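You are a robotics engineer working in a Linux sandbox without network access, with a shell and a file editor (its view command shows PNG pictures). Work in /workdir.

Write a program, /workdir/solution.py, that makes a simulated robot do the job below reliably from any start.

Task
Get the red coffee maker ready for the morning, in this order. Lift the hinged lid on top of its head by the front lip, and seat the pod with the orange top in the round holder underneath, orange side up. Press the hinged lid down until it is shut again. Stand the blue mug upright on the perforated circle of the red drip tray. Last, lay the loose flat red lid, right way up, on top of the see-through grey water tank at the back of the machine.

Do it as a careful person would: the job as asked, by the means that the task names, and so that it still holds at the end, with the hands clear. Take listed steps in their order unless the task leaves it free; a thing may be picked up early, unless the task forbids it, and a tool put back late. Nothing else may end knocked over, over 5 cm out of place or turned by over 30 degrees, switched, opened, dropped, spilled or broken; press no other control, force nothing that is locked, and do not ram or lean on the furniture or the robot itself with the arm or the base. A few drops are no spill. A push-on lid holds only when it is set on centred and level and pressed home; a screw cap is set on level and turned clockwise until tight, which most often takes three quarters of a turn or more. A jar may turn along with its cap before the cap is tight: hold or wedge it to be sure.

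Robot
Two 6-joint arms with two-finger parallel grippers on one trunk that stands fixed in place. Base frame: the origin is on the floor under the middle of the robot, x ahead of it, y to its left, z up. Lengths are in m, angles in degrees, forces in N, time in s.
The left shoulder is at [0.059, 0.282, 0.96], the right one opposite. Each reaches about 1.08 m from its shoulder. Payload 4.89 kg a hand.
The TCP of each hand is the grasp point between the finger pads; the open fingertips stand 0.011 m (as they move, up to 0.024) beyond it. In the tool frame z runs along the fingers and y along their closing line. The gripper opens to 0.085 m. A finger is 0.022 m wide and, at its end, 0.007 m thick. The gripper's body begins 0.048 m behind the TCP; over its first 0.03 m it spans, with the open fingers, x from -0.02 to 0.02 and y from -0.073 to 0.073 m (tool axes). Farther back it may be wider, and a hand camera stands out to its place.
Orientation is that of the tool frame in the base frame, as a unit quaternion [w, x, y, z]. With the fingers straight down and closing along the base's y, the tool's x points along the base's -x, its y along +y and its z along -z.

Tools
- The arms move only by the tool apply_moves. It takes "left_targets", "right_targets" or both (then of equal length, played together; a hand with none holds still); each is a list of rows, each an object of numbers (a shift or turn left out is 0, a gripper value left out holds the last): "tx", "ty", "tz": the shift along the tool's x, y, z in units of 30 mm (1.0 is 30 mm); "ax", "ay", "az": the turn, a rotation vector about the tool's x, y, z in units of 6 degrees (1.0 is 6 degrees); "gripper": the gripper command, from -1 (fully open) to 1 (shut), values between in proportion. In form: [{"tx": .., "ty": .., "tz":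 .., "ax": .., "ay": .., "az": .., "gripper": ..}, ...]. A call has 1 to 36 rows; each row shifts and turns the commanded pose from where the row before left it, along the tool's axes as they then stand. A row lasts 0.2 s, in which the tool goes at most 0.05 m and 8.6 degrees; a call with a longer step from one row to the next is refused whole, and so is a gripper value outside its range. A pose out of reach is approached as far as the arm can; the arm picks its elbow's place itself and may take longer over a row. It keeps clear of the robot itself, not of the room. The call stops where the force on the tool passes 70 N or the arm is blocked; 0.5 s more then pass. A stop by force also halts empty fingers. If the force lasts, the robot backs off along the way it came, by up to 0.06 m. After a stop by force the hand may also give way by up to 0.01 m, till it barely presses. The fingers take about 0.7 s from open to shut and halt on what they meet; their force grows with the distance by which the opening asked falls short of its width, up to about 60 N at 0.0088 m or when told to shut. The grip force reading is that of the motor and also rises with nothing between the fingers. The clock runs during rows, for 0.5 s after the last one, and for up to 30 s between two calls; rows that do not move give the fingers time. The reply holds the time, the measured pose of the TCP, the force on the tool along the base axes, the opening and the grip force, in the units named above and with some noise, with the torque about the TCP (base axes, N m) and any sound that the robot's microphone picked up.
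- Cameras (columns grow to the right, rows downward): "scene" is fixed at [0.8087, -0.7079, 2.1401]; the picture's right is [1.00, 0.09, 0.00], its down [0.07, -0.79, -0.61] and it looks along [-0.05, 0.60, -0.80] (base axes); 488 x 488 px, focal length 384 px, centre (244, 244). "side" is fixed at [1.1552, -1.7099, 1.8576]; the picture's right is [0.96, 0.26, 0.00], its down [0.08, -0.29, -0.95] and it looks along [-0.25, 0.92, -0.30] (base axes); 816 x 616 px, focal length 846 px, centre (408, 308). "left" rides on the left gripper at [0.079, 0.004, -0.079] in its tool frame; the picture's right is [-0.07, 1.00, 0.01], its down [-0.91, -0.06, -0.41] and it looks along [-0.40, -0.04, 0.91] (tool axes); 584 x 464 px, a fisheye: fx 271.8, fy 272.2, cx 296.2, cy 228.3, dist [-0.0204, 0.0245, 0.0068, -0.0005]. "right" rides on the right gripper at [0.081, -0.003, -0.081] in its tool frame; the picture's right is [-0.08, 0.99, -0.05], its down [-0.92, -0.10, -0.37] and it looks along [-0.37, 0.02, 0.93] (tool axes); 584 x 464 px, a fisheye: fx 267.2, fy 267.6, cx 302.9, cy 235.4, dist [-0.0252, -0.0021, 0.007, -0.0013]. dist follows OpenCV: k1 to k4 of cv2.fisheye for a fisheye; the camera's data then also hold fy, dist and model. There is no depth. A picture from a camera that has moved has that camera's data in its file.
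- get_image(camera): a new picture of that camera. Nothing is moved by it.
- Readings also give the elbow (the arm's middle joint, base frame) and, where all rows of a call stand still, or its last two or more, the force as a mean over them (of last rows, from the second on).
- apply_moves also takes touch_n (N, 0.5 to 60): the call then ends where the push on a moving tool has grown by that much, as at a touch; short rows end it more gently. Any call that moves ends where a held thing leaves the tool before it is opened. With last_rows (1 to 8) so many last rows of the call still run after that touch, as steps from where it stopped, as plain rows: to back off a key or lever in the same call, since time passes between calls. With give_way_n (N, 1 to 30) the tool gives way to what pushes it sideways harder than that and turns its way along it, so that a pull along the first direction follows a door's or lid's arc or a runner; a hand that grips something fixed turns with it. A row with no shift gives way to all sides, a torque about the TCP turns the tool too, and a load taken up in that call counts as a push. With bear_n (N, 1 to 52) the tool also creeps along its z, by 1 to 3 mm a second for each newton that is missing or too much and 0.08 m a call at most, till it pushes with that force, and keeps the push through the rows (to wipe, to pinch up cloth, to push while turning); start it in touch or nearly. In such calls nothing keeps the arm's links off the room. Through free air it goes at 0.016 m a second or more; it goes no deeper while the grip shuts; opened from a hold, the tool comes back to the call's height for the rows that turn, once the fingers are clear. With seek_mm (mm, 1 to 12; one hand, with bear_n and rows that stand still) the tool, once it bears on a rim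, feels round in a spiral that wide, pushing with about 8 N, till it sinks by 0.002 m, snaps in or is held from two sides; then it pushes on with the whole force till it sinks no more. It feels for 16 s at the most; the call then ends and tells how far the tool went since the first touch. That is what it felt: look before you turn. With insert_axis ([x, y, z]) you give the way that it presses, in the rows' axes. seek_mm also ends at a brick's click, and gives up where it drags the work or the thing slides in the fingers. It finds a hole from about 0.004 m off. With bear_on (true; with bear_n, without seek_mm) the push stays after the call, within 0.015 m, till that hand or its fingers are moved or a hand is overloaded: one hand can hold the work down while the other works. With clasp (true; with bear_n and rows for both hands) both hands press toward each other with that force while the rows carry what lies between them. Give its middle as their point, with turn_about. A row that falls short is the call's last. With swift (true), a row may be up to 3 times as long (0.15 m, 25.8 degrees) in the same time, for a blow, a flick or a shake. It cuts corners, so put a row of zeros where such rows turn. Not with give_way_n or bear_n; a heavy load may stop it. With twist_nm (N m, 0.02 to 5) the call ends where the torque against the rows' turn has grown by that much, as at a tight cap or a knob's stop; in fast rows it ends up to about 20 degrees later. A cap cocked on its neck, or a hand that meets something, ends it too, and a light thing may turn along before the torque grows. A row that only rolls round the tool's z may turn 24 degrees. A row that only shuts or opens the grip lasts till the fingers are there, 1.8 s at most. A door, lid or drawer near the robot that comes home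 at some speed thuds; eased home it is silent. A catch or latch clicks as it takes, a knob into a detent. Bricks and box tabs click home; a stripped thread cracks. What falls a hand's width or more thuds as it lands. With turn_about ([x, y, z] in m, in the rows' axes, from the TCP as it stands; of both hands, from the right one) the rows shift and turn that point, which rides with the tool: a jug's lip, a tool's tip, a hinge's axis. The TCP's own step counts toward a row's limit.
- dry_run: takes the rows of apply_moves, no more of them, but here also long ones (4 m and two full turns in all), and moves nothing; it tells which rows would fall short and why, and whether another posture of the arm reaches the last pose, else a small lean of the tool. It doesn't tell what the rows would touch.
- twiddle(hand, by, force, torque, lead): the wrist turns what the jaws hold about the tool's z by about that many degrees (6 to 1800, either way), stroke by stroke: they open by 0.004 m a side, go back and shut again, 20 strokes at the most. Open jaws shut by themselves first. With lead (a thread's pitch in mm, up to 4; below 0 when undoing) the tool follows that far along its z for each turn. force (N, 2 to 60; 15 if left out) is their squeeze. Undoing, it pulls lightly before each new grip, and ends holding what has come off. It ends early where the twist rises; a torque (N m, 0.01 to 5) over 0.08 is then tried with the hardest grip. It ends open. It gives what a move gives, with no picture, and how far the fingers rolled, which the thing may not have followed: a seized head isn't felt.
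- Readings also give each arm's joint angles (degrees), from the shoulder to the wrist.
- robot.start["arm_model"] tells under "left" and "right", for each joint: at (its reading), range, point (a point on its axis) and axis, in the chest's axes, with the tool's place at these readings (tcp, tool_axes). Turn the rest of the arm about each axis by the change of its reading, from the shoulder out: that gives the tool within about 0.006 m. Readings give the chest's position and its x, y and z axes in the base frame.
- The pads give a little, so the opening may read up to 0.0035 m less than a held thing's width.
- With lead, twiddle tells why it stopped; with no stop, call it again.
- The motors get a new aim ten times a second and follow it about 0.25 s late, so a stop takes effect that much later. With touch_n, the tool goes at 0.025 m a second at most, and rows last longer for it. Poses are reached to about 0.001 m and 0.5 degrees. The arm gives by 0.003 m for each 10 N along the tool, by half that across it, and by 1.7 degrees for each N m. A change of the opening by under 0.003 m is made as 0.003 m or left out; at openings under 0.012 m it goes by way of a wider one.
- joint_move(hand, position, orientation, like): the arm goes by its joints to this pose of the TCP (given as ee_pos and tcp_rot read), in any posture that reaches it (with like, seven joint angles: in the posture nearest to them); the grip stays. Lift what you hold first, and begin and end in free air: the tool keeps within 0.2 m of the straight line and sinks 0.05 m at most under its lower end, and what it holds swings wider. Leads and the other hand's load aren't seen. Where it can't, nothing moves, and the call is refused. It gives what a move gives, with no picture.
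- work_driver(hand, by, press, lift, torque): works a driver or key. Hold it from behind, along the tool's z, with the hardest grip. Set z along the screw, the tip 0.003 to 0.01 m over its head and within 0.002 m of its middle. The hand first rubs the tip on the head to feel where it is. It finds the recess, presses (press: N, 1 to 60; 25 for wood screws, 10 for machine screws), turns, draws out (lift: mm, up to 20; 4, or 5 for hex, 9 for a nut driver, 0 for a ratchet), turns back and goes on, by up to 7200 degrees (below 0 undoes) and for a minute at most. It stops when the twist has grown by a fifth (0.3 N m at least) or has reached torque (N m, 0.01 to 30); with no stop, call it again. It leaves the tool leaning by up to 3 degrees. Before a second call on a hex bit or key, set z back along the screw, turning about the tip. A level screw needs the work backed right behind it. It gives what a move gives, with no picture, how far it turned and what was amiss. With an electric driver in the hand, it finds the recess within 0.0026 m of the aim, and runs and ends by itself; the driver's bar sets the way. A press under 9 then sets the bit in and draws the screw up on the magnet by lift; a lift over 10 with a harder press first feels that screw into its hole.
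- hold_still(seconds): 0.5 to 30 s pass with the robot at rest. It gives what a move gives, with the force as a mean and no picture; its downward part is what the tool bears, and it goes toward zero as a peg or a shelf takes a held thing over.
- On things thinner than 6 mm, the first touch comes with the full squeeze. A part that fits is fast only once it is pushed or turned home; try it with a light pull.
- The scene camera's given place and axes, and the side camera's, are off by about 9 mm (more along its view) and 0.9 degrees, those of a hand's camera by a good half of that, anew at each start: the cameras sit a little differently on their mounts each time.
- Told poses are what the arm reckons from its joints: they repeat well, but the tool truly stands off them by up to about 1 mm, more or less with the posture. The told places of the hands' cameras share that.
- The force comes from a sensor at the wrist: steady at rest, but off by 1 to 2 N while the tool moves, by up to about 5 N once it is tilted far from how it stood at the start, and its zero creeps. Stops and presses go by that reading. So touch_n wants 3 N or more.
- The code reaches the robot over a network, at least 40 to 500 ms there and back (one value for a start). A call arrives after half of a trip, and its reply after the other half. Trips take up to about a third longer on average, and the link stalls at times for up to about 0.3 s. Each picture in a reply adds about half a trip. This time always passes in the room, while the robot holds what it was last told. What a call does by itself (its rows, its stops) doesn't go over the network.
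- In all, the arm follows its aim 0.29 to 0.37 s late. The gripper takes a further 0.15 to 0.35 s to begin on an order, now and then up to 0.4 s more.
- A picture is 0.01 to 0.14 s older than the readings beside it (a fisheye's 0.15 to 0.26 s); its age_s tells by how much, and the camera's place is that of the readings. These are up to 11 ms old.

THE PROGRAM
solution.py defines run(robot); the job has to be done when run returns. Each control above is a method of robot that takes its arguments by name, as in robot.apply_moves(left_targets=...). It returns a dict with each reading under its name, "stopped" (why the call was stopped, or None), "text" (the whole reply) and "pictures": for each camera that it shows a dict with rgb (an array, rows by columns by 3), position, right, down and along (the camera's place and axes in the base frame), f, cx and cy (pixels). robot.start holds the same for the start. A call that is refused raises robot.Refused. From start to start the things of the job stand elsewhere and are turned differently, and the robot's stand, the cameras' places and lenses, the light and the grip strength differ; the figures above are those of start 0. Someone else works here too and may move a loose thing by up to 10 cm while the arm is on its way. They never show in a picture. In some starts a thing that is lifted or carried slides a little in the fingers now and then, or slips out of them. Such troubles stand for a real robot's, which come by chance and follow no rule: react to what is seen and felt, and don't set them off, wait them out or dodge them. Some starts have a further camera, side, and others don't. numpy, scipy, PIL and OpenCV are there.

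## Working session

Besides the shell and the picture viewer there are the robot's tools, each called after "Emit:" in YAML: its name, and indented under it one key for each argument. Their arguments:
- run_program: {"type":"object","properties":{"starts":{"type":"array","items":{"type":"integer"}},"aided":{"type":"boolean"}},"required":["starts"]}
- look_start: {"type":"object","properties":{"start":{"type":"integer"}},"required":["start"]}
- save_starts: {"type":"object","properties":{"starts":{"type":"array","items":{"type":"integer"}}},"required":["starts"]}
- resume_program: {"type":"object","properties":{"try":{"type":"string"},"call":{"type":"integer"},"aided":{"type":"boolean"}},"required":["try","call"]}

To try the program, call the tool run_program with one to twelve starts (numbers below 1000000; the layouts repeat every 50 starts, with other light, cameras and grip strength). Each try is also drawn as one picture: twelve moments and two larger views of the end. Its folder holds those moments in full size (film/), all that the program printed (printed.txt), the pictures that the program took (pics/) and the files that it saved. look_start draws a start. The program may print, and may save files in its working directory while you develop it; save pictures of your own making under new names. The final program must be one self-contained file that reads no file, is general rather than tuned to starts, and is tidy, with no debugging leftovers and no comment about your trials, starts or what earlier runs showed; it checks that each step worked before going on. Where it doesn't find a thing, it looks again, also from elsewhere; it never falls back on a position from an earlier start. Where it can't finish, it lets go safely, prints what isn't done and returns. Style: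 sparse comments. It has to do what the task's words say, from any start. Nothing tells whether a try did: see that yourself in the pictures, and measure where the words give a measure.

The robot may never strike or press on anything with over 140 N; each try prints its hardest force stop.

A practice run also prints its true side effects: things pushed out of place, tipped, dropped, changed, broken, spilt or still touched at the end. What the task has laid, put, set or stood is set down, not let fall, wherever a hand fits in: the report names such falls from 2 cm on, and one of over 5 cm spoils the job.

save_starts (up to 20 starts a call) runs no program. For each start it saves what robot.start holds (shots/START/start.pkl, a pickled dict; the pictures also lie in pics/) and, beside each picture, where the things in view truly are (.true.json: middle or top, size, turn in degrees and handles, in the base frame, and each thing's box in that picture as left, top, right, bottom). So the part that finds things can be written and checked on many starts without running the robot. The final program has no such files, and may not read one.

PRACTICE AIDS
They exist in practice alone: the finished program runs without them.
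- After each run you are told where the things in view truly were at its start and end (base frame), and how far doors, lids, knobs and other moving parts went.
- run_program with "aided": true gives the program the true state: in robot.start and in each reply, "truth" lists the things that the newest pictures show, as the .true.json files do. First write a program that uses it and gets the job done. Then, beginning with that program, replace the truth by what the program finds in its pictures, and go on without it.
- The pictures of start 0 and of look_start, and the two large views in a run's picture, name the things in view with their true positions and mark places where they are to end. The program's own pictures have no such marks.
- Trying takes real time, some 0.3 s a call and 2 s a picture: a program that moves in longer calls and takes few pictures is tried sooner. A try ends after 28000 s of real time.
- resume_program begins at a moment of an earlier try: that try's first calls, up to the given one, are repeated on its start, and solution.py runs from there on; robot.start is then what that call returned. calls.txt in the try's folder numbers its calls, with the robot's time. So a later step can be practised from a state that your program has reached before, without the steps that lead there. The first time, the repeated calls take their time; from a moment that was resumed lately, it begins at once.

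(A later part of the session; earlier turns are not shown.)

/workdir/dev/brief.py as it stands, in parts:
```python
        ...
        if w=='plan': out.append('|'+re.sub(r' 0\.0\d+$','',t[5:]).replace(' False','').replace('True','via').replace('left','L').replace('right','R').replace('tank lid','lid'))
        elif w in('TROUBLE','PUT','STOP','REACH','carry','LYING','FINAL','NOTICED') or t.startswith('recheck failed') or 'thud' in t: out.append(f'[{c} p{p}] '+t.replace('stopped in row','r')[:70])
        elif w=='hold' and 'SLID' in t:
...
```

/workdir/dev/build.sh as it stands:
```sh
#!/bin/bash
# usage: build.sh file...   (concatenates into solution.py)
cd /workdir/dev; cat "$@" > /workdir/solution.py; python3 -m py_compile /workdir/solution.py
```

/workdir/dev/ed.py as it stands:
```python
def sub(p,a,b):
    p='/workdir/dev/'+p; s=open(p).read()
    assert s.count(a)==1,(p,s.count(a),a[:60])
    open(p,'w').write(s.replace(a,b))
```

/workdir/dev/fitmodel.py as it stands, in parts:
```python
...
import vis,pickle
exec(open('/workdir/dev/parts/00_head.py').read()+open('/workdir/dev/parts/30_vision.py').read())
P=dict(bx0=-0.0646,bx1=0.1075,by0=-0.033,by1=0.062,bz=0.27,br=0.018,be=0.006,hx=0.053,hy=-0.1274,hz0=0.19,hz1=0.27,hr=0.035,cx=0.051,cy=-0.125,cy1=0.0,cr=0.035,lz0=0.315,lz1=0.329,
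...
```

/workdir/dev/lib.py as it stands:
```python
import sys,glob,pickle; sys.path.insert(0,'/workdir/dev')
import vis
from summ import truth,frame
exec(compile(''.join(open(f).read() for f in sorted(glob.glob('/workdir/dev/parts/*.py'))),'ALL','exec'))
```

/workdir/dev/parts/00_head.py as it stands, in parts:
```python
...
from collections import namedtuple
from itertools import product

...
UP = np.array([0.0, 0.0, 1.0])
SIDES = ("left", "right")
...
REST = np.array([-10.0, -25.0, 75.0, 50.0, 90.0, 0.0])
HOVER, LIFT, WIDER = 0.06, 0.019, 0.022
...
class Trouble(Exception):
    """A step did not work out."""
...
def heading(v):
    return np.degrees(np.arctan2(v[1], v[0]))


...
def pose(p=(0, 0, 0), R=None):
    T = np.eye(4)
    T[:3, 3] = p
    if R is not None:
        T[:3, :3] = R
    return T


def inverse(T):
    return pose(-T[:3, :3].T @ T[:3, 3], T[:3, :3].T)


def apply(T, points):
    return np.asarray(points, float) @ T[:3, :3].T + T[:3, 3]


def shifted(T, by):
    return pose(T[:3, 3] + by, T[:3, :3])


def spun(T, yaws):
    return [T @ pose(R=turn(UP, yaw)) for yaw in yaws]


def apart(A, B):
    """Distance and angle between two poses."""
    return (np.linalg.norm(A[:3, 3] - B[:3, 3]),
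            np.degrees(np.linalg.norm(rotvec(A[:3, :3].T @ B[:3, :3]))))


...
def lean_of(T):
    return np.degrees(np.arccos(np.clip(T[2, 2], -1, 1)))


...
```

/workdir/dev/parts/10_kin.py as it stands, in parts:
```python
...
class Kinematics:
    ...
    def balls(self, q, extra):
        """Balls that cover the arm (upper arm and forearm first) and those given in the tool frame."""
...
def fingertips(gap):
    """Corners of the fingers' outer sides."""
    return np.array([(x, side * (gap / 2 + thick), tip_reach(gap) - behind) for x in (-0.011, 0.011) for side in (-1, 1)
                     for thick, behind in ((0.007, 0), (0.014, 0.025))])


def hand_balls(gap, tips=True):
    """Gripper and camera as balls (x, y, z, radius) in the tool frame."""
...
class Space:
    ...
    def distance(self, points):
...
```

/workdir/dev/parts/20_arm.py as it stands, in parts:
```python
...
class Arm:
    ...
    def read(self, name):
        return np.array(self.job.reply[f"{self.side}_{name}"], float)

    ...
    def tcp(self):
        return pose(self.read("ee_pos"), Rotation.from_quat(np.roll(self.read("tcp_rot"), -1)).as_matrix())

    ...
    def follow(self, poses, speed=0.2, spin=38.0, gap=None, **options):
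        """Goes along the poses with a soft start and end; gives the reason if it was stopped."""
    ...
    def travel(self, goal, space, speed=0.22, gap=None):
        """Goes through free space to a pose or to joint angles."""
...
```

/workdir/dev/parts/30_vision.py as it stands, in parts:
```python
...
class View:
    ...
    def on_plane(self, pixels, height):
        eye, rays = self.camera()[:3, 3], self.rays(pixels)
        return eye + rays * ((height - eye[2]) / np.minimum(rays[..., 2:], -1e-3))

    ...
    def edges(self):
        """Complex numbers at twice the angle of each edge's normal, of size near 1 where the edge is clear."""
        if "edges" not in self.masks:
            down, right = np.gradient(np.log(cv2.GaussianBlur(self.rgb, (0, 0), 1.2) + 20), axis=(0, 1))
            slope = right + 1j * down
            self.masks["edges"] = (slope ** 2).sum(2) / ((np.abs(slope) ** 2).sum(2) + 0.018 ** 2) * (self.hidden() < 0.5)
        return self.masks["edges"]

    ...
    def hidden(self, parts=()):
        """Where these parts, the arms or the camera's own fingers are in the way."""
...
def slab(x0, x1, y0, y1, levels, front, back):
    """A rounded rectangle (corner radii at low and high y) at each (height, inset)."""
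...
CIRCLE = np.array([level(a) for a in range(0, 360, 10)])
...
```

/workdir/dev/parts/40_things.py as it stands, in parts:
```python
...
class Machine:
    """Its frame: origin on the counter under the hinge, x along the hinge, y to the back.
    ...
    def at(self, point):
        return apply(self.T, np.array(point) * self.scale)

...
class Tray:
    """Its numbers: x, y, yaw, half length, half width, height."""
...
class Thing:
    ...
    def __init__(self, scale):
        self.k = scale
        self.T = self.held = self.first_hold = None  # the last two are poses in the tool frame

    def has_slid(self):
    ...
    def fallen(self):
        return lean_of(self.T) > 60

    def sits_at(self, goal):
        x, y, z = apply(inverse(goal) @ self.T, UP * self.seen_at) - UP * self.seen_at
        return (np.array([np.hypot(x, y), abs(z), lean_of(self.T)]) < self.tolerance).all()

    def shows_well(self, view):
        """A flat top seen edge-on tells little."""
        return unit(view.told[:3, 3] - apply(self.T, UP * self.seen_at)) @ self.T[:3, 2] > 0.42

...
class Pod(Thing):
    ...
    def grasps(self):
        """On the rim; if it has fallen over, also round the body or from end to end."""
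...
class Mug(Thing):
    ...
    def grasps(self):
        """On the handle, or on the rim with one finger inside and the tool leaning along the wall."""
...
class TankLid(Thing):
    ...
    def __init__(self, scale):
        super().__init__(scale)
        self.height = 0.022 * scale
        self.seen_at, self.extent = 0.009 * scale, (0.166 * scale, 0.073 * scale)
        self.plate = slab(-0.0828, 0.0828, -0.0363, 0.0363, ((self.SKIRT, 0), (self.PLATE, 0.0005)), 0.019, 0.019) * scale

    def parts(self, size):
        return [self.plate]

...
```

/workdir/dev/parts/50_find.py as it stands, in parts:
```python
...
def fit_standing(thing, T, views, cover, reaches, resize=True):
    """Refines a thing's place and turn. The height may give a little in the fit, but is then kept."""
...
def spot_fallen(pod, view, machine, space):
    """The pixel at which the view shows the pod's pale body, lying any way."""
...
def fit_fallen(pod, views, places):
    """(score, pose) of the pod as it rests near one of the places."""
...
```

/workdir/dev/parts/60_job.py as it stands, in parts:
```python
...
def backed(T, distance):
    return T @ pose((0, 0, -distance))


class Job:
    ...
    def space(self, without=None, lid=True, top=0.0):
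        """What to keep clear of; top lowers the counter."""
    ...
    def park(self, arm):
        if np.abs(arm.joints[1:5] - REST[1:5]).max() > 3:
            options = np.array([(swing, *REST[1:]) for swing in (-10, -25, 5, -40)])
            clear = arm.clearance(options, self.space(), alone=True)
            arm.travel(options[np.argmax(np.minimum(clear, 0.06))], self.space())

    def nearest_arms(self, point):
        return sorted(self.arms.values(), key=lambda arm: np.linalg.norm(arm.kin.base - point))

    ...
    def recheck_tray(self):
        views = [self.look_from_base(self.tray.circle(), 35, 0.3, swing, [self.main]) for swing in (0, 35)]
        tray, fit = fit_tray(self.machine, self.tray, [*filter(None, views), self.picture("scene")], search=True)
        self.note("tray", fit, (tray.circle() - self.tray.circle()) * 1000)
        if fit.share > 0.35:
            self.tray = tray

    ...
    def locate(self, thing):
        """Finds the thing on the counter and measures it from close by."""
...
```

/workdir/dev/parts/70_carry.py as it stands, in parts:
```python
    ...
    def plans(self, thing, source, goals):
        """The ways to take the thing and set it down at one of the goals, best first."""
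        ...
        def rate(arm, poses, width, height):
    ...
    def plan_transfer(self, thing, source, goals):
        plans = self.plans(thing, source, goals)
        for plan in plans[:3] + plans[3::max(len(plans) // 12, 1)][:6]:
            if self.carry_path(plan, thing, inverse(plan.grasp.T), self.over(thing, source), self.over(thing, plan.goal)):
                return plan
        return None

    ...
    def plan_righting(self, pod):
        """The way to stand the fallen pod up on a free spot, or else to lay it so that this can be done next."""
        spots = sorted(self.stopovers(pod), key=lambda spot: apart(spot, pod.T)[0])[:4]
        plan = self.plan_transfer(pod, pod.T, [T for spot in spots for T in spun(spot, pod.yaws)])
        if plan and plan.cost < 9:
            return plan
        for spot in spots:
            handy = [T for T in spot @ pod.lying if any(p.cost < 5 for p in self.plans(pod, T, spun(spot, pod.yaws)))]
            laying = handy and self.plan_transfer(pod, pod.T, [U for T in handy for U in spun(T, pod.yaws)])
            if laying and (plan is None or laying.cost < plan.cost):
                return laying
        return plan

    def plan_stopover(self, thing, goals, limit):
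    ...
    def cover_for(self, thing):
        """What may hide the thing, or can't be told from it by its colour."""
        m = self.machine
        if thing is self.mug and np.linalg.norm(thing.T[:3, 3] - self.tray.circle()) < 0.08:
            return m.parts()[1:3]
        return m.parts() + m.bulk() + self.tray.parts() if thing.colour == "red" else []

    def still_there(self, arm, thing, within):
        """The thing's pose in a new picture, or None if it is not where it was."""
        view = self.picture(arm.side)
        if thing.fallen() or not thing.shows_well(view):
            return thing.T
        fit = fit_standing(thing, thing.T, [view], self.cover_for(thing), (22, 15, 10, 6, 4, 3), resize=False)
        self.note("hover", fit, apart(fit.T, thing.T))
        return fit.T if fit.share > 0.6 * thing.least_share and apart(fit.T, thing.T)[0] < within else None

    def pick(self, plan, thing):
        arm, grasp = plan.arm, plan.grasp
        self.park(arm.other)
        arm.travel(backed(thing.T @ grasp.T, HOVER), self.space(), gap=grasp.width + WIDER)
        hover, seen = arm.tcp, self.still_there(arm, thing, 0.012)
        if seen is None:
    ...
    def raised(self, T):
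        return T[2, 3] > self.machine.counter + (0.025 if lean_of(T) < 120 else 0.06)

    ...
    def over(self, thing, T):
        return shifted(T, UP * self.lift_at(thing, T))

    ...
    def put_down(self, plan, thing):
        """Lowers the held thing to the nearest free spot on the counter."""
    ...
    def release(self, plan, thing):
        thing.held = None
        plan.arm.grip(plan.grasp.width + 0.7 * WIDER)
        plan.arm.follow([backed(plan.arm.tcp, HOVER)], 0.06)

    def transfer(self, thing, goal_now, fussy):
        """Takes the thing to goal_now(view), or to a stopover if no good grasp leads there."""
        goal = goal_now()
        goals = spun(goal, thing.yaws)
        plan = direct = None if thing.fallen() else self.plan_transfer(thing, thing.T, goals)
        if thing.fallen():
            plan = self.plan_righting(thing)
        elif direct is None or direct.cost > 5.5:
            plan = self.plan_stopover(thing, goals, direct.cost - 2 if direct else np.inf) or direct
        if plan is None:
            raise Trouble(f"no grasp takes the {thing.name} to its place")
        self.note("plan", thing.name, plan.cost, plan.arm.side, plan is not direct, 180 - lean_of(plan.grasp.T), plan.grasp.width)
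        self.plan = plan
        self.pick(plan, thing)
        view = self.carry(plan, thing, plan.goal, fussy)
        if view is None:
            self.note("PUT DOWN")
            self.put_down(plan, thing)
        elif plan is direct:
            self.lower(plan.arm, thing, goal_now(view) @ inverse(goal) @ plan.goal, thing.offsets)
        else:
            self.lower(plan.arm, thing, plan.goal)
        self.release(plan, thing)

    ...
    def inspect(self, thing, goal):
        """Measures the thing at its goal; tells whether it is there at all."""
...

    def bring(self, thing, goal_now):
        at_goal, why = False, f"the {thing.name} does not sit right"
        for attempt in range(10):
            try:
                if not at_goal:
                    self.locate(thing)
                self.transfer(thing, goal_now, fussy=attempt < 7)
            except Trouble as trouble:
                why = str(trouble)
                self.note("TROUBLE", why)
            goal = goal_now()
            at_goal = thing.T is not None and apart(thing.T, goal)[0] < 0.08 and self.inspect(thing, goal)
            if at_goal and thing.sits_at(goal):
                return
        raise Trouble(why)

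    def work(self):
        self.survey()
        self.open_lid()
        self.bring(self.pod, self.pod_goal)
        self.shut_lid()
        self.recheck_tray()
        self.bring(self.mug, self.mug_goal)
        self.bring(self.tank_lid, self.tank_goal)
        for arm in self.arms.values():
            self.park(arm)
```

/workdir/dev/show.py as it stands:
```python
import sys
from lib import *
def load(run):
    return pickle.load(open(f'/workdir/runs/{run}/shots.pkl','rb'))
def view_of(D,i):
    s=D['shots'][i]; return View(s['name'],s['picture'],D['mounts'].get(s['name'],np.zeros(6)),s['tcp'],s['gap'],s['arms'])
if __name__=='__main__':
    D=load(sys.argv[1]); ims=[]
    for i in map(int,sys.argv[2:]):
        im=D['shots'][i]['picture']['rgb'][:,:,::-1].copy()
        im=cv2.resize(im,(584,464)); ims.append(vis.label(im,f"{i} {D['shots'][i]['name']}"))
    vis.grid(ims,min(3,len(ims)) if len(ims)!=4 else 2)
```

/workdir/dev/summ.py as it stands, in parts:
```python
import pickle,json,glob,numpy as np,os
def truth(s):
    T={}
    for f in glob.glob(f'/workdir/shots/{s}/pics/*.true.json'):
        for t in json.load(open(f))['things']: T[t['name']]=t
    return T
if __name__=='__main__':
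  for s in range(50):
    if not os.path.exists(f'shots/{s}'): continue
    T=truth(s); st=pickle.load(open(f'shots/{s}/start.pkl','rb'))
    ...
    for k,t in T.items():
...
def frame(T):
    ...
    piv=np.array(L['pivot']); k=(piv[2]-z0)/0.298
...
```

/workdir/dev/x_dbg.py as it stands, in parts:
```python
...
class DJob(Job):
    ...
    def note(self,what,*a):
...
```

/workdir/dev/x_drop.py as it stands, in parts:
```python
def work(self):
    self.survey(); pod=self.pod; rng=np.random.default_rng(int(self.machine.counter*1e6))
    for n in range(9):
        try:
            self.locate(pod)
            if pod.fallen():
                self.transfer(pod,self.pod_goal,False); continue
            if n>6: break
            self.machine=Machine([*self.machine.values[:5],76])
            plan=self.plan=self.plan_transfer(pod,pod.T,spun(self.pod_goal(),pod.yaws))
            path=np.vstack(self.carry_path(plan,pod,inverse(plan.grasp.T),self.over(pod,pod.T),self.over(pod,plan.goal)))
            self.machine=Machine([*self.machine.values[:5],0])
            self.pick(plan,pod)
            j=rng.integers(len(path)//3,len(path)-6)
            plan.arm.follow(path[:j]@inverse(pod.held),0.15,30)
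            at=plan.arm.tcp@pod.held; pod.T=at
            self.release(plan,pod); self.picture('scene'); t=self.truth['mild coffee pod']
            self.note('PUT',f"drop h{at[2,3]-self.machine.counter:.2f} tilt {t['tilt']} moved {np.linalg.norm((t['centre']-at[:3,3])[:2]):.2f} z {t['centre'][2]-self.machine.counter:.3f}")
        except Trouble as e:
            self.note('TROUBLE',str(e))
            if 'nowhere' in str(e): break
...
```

View /workdir/dev/m1.png

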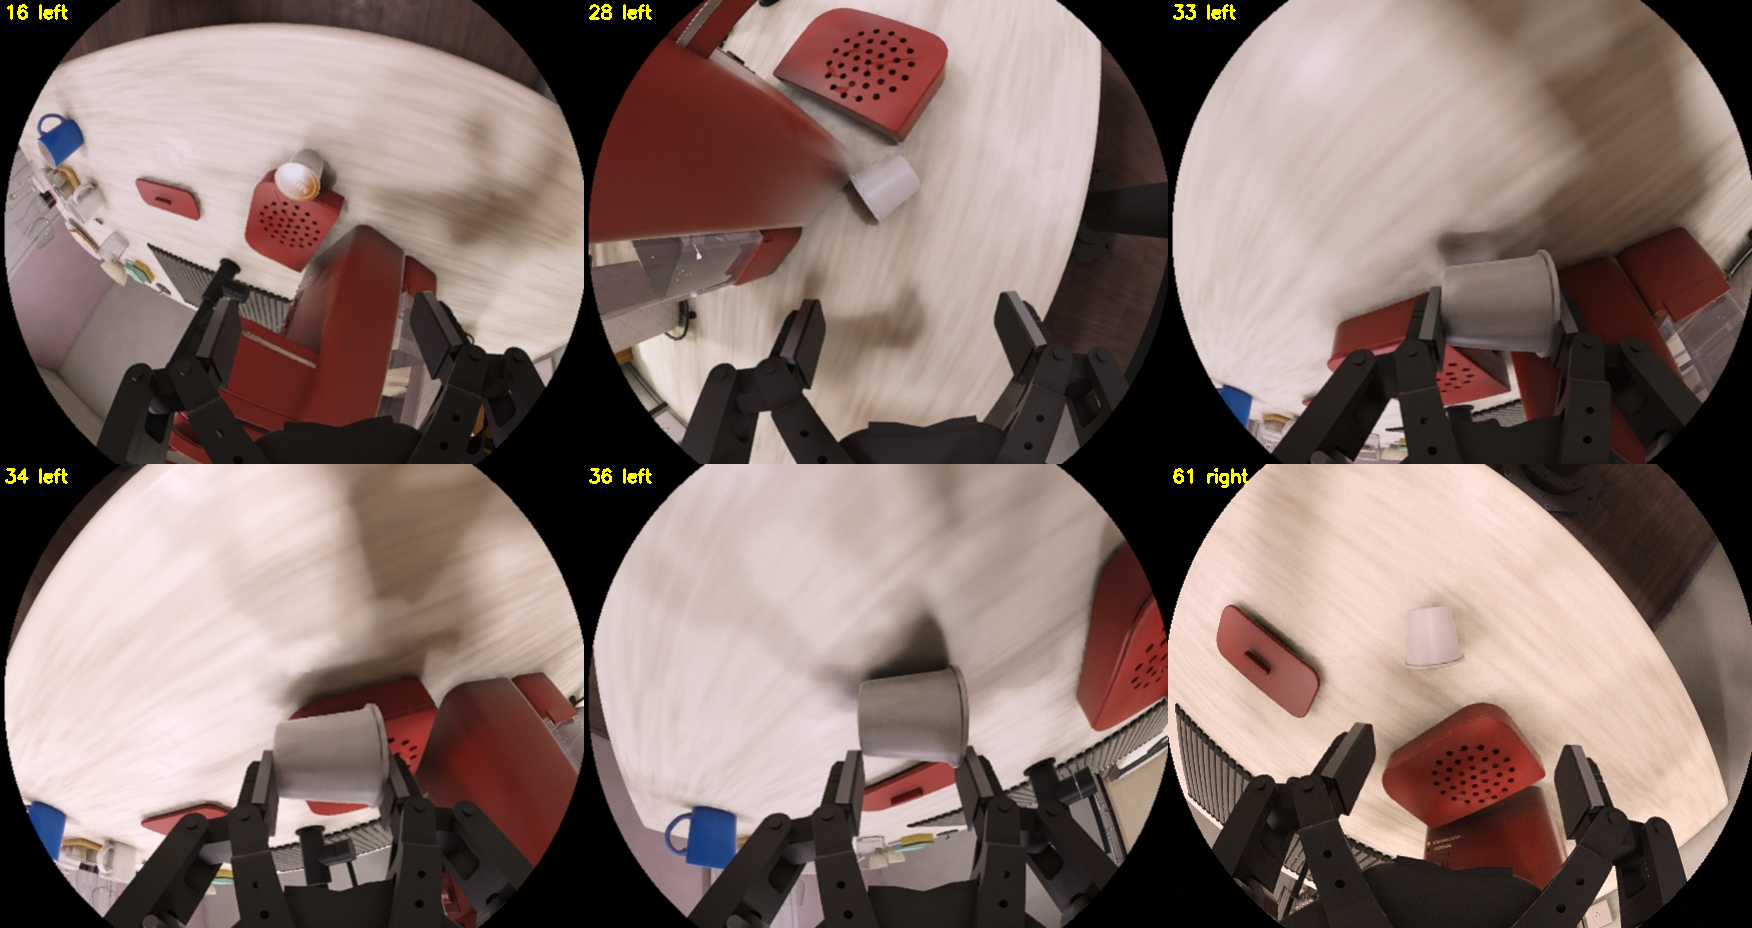

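```bash
cd /workdir/dev; cat > jobof.py <<'E'
from show import *
import time
class R_: pass
def job_of(run,i):
    D=load(run); s=D['shots'][i]; r=R_(); r.start=pickle.load(open(f"/workdir/shots/{int(run.split('start')[1])%50}/start.pkl",'rb'))
    job=Job(r); job.note=lambda *a: None
    m=job.machine=Machine(s['machine']); job.tray=Tray(m,s['tray']); job.main=job.nearest_arms(m.at((0.02,-0.02,0.17)))[0]
    job.things=job.pod,job.mug,job.tank_lid=[kind(m.scale) for kind in (Pod,Mug,TankLid)]
    for th,(T,size) in zip(job.things,s['things']): th.T=T; th.size=size
    for side in SIDES: job.reply[side+'_joint angles']=np.insert(REST,2,0)
    return job,D
E
cat > t_dbg1.py <<'E'
from jobof import *
job,D=job_of('031_start17',30); pod=job.pod; m=job.machine
print(apply(inverse(m.T)@pod.T,[(0,0,0),UP*pod.height]))
sp=job.space(pod); ro=job.space(pod,top=-0.03)
print('balls',ro.distance(apply(job.over(pod,pod.T),pod.balls()[:,:3]))-pod.balls()[:,3])
for g in pod.grasps():
    T=pod.T@g.T
    if abs(T[2,1])<0.22:
        for a in job.arms.values():
            c,q=a.rate([T,backed(T,HOVER)],sp,hand_balls(g.width+WIDER,False))
            if c.min()>-0.002: print(a.side,round(g.width,4),round(180-lean_of(T)),c,ro.distance(apply(T,fingertips(g.width+WIDER))).min().round(4))
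E
python3 t_dbg1.py
cat > t_fall.py <<'E'
from jobof import *
import lib
cases=[('031_start18',(61,62)),('031_start18',(59,60,61,62)),('031_start18',(65,66,67,68)),('031_start18',(40,41,42,43)),('031_start18',(26,27,28,29)),('031_start17',(26,27,28,29))]
for run,ids in cases:
    job,D=job_of(run,ids[0]); m=job.machine; c=np.array(D['shots'][ids[-1]]['truth']['mild coffee pod']['centre']); out=[]
    for g0 in (0.018,0.012,0.008,0.005):
        V=[view_of(D,i) for i in ids]
        for v in V:
            down,right=np.gradient(np.log(cv2.GaussianBlur(v.rgb,(0,0),1.2)+20),axis=(0,1)); s=right+1j*down
            v.masks['edges']=(s**2).sum(2)/((np.abs(s)**2).sum(2)+g0**2)*(v.hidden()<0.5)
        sc,T=fit_fallen(job.pod,V,[np.array([*c[:2],m.counter])])
        s0=max(fit_fallen(job.pod,V,[np.array([*(c[:2]+d),m.counter])])[0] for d in ((-0.08,0),(0,-0.08),(0,0.08)))
        sp=[spot_fallen(job.pod,v,m,job.space(job.pod)) for v in V]
        hit=''.join('-' if p is None else 'Y' if np.linalg.norm(v.on_plane(p,c[2])-c)<0.012 else 'x' for v,p in zip(V,sp))
        out.append(f'{sc:.2f}/{s0:.2f} {np.linalg.norm((apply(T,UP*job.pod.height/2)-c)[:2])*1000:.1f} {heading(T[:,2]):.0f} {hit}')
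    print(ids,' | '.join(out))
E
python3 t_fall.py
```

```text
[[-0.0677 -0.0454  0.0167]
 [-0.0256 -0.0499  0.0227]]
balls [-0.0043 -0.0071]
left 0.0396 60 [0.0013 0.0512] -0.0203
(61, 62) 0.52/0.14 0.6 37 xY | 0.58/0.18 0.6 37 xY | 0.63/0.24 0.6 37 xY | 0.66/0.29 0.6 37 YY
(59, 60, 61, 62) 0.50/0.14 0.0 40 xYxY | 0.56/0.18 0.0 40 xYxY | 0.60/0.22 0.0 40 xYxY | 0.63/0.26 0.0 40 xYYY
(65, 66, 67, 68) 0.53/0.20 0.8 43 Yx-Y | 0.58/0.21 0.8 43 YxxY | 0.61/0.23 0.8 43 YYYY | 0.63/0.25 0.8 43 YYYY
(40, 41, 42, 43) 0.56/0.13 0.6 57 YY-Y | 0.61/0.15 0.6 57 YYYY | 0.64/0.18 0.6 57 YxYY | 0.66/0.21 0.6 57 YxYY
(26, 27, 28, 29) 0.69/0.29 0.0 48 YYYY | 0.71/0.30 0.0 48 YYYY | 0.72/0.30 0.0 48 YYYY | 0.73/0.32 0.0 48 YYYY
(26, 27, 28, 29) 0.72/0.23 0.9 -31 YxYY | 0.73/0.25 0.9 -31 YxYY | 0.74/0.26 0.9 -31 YxYY | 0.75/0.28 0.9 -31 YxYY
```

```bash
cd /workdir/dev; grep -E "hover|located|down|TROUBLE" /workdir/runs/030_start16/log.txt | head -9 | sed -E 's/ +/ /g' | cut -c1-110; cat /workdir/runs/03[01]_*/log.txt | grep -E "hover|plan " | awk '{if($4=="plan")printf "\n%s",$5; else printf " %s", $6}' | grep pod | tr '\n' ';'; python3 - <<'E'
from show import *
D=load('030_start16')
for i in (13,14,15,17): print(D['shots'][i]['truth']['mild coffee pod']['centre'])
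E
```

```text
[35 p13 100s] located fit 0.86/32 pod err [-2.5 -0.3 0.1] yaw 0.0 lean 0.0/0
[38 p14 110s] hover fit 0.89/56 [0.0023 0.8002]
[39 p14 114s] down [ 0. -0.7 0.6] [0.0012 0.1443]
[40 p15 114s] hover fit 0.00/0 [0. 0.]
[41 p15 117s] TROUBLE the fingers did not get round the pod
[45 p17 128s] located fit 1.00/32 pod err [-2.3 -1.2 0.1] yaw 0.0 lean 0.0/0
[48 p18 138s] hover fit 0.98/61 [0.0026 4.1013]
[49 p18 143s] down [-0.4 -1.2 0.7] [0.001 0.4464]
[50 p19 143s] hover fit 0.79/65 [0.0009 1.0485]
pod 1.00/60;pod 0.58/32;pod 0.89/56;pod 0.81/52;pod;pod 0.89/56 0.00/0;pod 0.98/61 0.79/65;pod;pod 0.97/60;pod 0.98/61;[0.765, -0.003, 0.841]
[0.765, -0.003, 0.841]
[0.775, 0.066, 0.841]
[0.775, 0.066, 0.841]
```

```bash
cd /workdir/dev; python3 - <<'E'
from ed import sub
sub('parts/30_vision.py','0.018 ** 2','0.006 ** 2')
sub('parts/40_things.py','''        self.T = self.held = self.first_hold = None  # the last two are poses in the tool frame
''','''        self.T = self.missed_at = None
        self.held = self.first_hold = None  # poses in the tool frame
''')
F='parts/70_carry.py'
sub(F,'''        if thing.fallen() or not thing.shows_well(view):
            return thing.T
        fit = fit_standing(thing, thing.T, [view], self.cover_for(thing), (22, 15, 10, 6, 4, 3), resize=False)
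        self.note("hover", fit, apart(fit.T, thing.T))
        return fit.T if fit.share > 0.6 * thing.least_share and apart(fit.T, thing.T)[0] < within else None
''','''        if thing.fallen() or not thing.shows_well(view):
            return thing.T
        fit = fit_standing(thing, thing.T, [view], self.cover_for(thing), (22, 15, 10, 6, 4, 3), resize=False)
        self.note("hover", fit, apart(fit.T, thing.T))
        if fit.share > 0.6 * thing.least_share and apart(fit.T, thing.T)[0] < within:
            return fit.T
        if thing.missed_at is not None and apart(thing.missed_at, thing.T)[0] < 0.006:
            return thing.T  # found here again since, so it only shows badly from this side
        thing.missed_at = thing.T
        return None
''')
sub(F,'''        if plan and plan.cost < 9:
            return plan
        for spot in spots:
            handy = [T for T in spot @ pod.lying if any(p.cost < 5 for p in self.plans(pod, T, spun(spot, pod.yaws)))]
            laying = handy and self.plan_transfer(pod, pod.T, [U for T in handy for U in spun(T, pod.yaws)])
            if laying and (plan is None or laying.cost < plan.cost):
                return laying
        return plan
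''','''        if plan and plan.cost < 6:
            return plan
        for spot in spots:
            handy = [T for T in spot @ pod.lying if any(p.cost < 4 for p in self.plans(pod, T, spun(spot, pod.yaws)))]
            laying = handy and self.plan_transfer(pod, pod.T, [U for T in handy for U in spun(T, pod.yaws)])
            if laying and laying.cost < min(plan.cost if plan else 9, 9):
                return laying
        return plan if plan and plan.cost < 9 else None

    def drag_out(self, thing):
        """Draws a thing that the fingers can't get round into the open, under their shut tips."""
        space, roomier = self.space(without=thing), self.space(without=thing, top=-0.1)
        middle = apply(thing.T, UP * thing.height / 2)
        way = max(CIRCLE, key=lambda way: roomier.distance(middle + np.outer((0.01, 0.025, 0.04, 0.06), way)).sum()) * 0.06
        crest = np.array([*middle[:2], apply(thing.T, thing.body)[:, 2].max()])
        poses = [pose(crest - min(fingertips(0) * (1, 0, 1) @ R.T, key=lambda corner: corner[2]), R)
                 for R in (tool_axes(azimuth, tilt, 180) for azimuth in range(0, 360, 15) for tilt in (15, 30, 45, 60))]
        courses = np.array([[backed(shifted(T, UP * 0.008), HOVER), shifted(T, UP * 0.008), T, shifted(T, way)] for T in poses])
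        clear = {arm: arm.rate(courses, space, hand_balls(0, tips=False))[0].reshape(-1, 4).min(1) for arm in self.arms.values()}
        arm = max(clear, key=lambda arm: clear[arm].max())
        if clear[arm].max() > 0.002:
            hover, above, contact, _ = courses[clear[arm].argmax()]
            self.park(arm.other)
            arm.travel(hover, self.space(), gap=0)
            if not arm.follow([above], 0.025, touch_n=5) and arm.follow([shifted(contact, -UP * 0.012)], 0.005, touch_n=4):
                self.note("PUT drag", arm.force, (arm.tcp[:3, 3] - contact[:3, 3]) * 1000)
                arm.follow([shifted(arm.tcp, way)], 0.025, touch_n=12)
            arm.follow([backed(shifted(arm.tcp, UP * 0.008), HOVER)], 0.05)
''')
sub(F,'''        if plan is None:
            raise Trouble(f"no grasp takes the {thing.name} to its place")
''','''        if plan is None:
            if thing is not self.mug and not self.raised(thing.T):
                self.drag_out(thing)
            raise Trouble(f"no grasp takes the {thing.name} to its place")
''')
s=open(F).read(); s=s[:s.index('    def bring(')]
s+='''    def bring(self, thing, goal_now):
        at_goal, why = False, f"the {thing.name} does not sit right"
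        for attempt in range(10):
            if not at_goal:
                self.locate(thing)
            try:
                self.transfer(thing, goal_now, fussy=attempt < 7)
            except Trouble as trouble:
                why = str(trouble)
                self.note("TROUBLE", why)
                self.let_go()
            goal = goal_now()
            at_goal = apart(thing.T, goal)[0] < 0.08 and self.inspect(thing, goal)
            if at_goal and thing.sits_at(goal):
                return
        raise Trouble(why)

    def let_go(self):
        for thing in self.things:
            if thing.held is not None:
                self.put_down(self.plan, thing)
                self.release(self.plan, thing)

    def clear_hands(self):
        for step in (self.let_go, *(partial(self.park, arm) for arm in self.arms.values())):
            try:
                step()
            except Trouble as trouble:
                print(f"A hand is not clear: {trouble}")

    def steps(self):
        return [("find the coffee maker", self.survey),
                ("lift the hinged lid", self.open_lid),
                ("seat the pod", lambda: self.bring(self.pod, self.pod_goal)),
                ("shut the hinged lid", self.shut_lid),
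                ("stand the mug on the tray", self.stand_mug),
                ("lay the lid on the tank", lambda: self.bring(self.tank_lid, self.tank_goal))]

    def stand_mug(self):
        self.recheck_tray()
        self.bring(self.mug, self.mug_goal)

    def work(self):
        steps, setbacks = self.steps(), 0
        while steps and setbacks < 3:
            try:
                steps[0][1]()
                steps, setbacks = steps[1:], 0
            except Trouble as trouble:
                print(f"Could not {steps[0][0]}: {trouble}")
                setbacks += 1
                self.clear_hands()
        self.clear_hands()
        print("Not done: " + ", ".join(name for name, _ in steps) if steps else "The coffee maker is ready.")
'''
open(F,'w').write(s)
sub('parts/00_head.py','from itertools','from functools import partial\nfrom itertools')
sub('parts/40_things.py','''        self.plate = slab(''','''        self.body = slab(''')
sub('parts/40_things.py','''        return [self.plate]''','''        return [self.body]''')
E
cat > run_part.py <<'E'


def run(robot):
    Job(robot).work()
E
sed -i 's/for n in range(9):/for n in range(11):/; s/len(path)\/\/3/len(path)\/\/2/' x_drop.py; ./build.sh parts/*.py x_dbg.py x_drop.py
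```

```text
(no output)
```

Emit:
run_program:
  starts: [17,19]
  aided: true

```text
start 17: the program ran to its end; ended at 333 s after 170 calls; force stops 0; side effects: none; picture: runs/032_start17/film.png
truly, at the start (base frame, m): coffee maker lid middle [0.795, 0.28, 1.236], turned to -0.0 degrees (shut 0.0, open 80.0); mild coffee pod middle [0.672, -0.058, 0.959], turned 154.0 degrees; mug middle [0.7, -0.237, 0.986], turned 104.0 degrees; drip tray top [0.764, 0.225, 0.973], turned -10.0 degrees; water tank lid middle [0.809, -0.081, 0.948], turned -7.0 degrees; coffee maker water tank middle [0.876, 0.408, 1.091], turned 155.0 degrees
truly, at the end (base frame, m): coffee maker lid middle [0.795, 0.28, 1.236], turned to -0.0 degrees (shut 0.0, open 80.0); mild coffee pod middle [0.707, 0.05, 0.959], turned -53.0 degrees; pod holder top [0.788, 0.266, 1.177], turned -25.0 degrees; mug middle [0.7, -0.237, 0.986], turned 104.0 degrees; drip tray top [0.766, 0.225, 0.973], turned -10.0 degrees; water tank lid middle [0.809, -0.081, 0.948], turned -7.0 degrees; coffee maker water tank middle [0.876, 0.408, 1.091], turned 155.0 degrees; coffee maker drip tray middle [0.785, 0.219, 0.956], turned -10.0 degrees; pod coffee maker middle [0.839, 0.328, 1.076], turned -25.0 degrees; eight ounce brew button middle [0.87, 0.271, 1.089], slid to -0.0 (shut 0.0, open 0.002); six ounce brew button middle [0.87, 0.271, 1.058], slid to -0.0 (shut 0.0, open 0.002); coffee maker power button middle [0.87, 0.271, 1.023], slid to -0.0 (shut 0.0, open 0.002); tap lever middle [0.983, 0.153, 0.994], turned to 0.0 degrees (shut 0.0, open 55.0)
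truly, parts that move: coffee maker lid turns from 0 (shut) to 80 (open) degrees: -0 at the start, -0 to -0 on the way, -0 at the end; eight ounce brew button slides from 0 (shut) to 2 (open) mm: -0 at the start, -0 to -0 on the way, -0 at the end; six ounce brew button slides from 0 (shut) to 2 (open) mm: -0 at the start, -0 to -0 on the way, -0 at the end; coffee maker power button slides from 0 (shut) to 2 (open) mm: -0 at the start, -0 to -0 on the way, -0 at the end; tap lever turns from 0 (shut) to 55 (open) degrees: 0 at the start, 0 to 0 on the way, 0 at the end; tap spout turns from 0 (shut) to -60 (open) degrees: 0 at the start, 0 to 0 on the way, 0 at the end

start 19: the program ran to its end; ended at 369 s after 202 calls; force stops 0; side effects: pod was dropped, not set down; picture: runs/032_start19/film.png
truly, at the start (base frame, m): coffee maker lid middle [0.847, 0.283, 1.271], turned to -0.0 degrees (shut 0.0, open 80.0); mild coffee pod middle [0.686, 0.033, 0.969], turned 116.0 degrees; mug middle [0.661, -0.372, 0.994], turned 7.0 degrees; drip tray top [0.83, 0.235, 0.981], turned -19.0 degrees; water tank lid middle [0.896, -0.048, 0.957], turned 149.0 degrees; coffee maker water tank middle [0.933, 0.423, 1.112], turned 156.0 degrees
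truly, at the end (base frame, m): coffee maker lid middle [0.847, 0.283, 1.271], turned to -0.0 degrees (shut 0.0, open 80.0); mild coffee pod middle [0.757, -0.071, 0.969], turned -168.0 degrees; pod holder top [0.839, 0.267, 1.207], turned -24.0 degrees; mug middle [0.661, -0.372, 0.994], turned 7.0 degrees; drip tray top [0.83, 0.235, 0.981], turned -20.0 degrees; water tank lid middle [0.896, -0.048, 0.957], turned 149.0 degrees; coffee maker water tank middle [0.933, 0.423, 1.112], turned 156.0 degrees; mug middle [0.94, -0.368, 0.994], turned 151.0 degrees; coffee maker drip tray middle [0.849, 0.225, 0.963], turned -20.0 degrees
truly, parts that move: coffee maker lid turns from 0 (shut) to 80 (open) degrees: -0 at the start, -0 to -0 on the way, -0 at the end; eight ounce brew button slides from 0 (shut) to 2 (open) mm: -0 at the start, -0 to -0 on the way, -0 at the end; six ounce brew button slides from 0 (shut) to 2 (open) mm: -0 at the start, -0 to -0 on the way, -0 at the end; coffee maker power button slides from 0 (shut) to 2 (open) mm: -0 at the start, -0 to -0 on the way, -0 at the end; tap lever turns from 0 (shut) to 55 (open) degrees: 0 at the start, 0 to 0 on the way, 0 at the end; tap spout turns from 0 (shut) to -60 (open) degrees: 0 at the start, 0 to 0 on the way, 0 at the end
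```

```bash
cd /workdir/dev; sed -i "s/t.replace('stopped in row','r')\[:70\]/re.sub(r'pod err |yaw 0.0 lean |stopped in row .*hand\\\\): |; the comm.*','',t)[:70]/" brief.py; python3 brief.py 032 | cut -c1-1500
```

```text
17: S0.59[0.6 -0.2 0.8] [29 p13] SOUND heard: thud [31 p14] PUT drop h0.11 tilt 0 moved 0.00 z 0.130 [40 p19] LYING 77.8 [79.2 73.6 -109.] 180.0/0 |pod 2.9 L via 142.0 [68 p31] LYING 70.5 [-0.1 0.4 0.4] 82.0/82 |pod 2.6 R via 55.0 [100 p43] SOUND heard: thud [102 p44] PUT drop h0.22 tilt 82 moved 0.06 z 0.019 [111 p49] LYING 81.9 [0.5 0.8 0.4] 82.0/82 |pod 2.1 L via 45.0 [120 p53] STOP the held thing left the tool slid52 [124 p54] TROUBLE the pod is not in the hand [137 p60] SOUND heard: thud [139 p61] PUT drop h0.25 tilt 82 moved 0.06 z 0.019 [148 p66] LYING 76.3 [1. -0.1 0.4] 82.0/82 |pod 2.7 L via 55.0 [170 p75] FINAL lid -0.0 mug 483.4/0 tank 493.6/0 yaw 0.0
19: S0.64[0.2 0. 0.1] [27 p13] SOUND heard: thud [29 p14] PUT drop h0.09 tilt 82 moved 0.09 z 0.021 [38 p19] LYING 77.5 [-0.5 0.8 0.7] 82.0/82 |pod 2.1 L via 45.0 [66 p31] LYING 96.8 [0.3 1.8 0.6] 0.0/0 [76 p35] SOUND heard: thud [78 p36] PUT drop h0.24 tilt 82 moved 0.23 z 0.021 [87 p41] LYING 68.5 [-0.8 -0.2 0.7] 82.0/82 |pod 2.4 R via 55.0 [121 p54] SOUND heard: thud [123 p55] PUT drop h0.22 tilt 82 moved 0.06 z 0.021 [132 p60] LYING 76.5 [-1.5 0. 0.7] 82.0/82 |pod 2.1 L via 45.0 [166 p73] SOUND heard: thud [168 p74] PUT drop h0.22 tilt 82 moved 0.09 z 0.021 [177 p79] LYING 85.7 [-2. -0.3 0.7] 82.0/82 |pod 2.1 L via 45.0 [202 p89] FINAL lid -0.0 mug 638.0/0 tank 472.5/0 yaw 0.0
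```

```bash
cd /workdir/dev; ./build.sh parts/*.py x_dbg.py; rm -rf parts_bak2; cp -r parts parts_bak2
```

```text
(no output)
```

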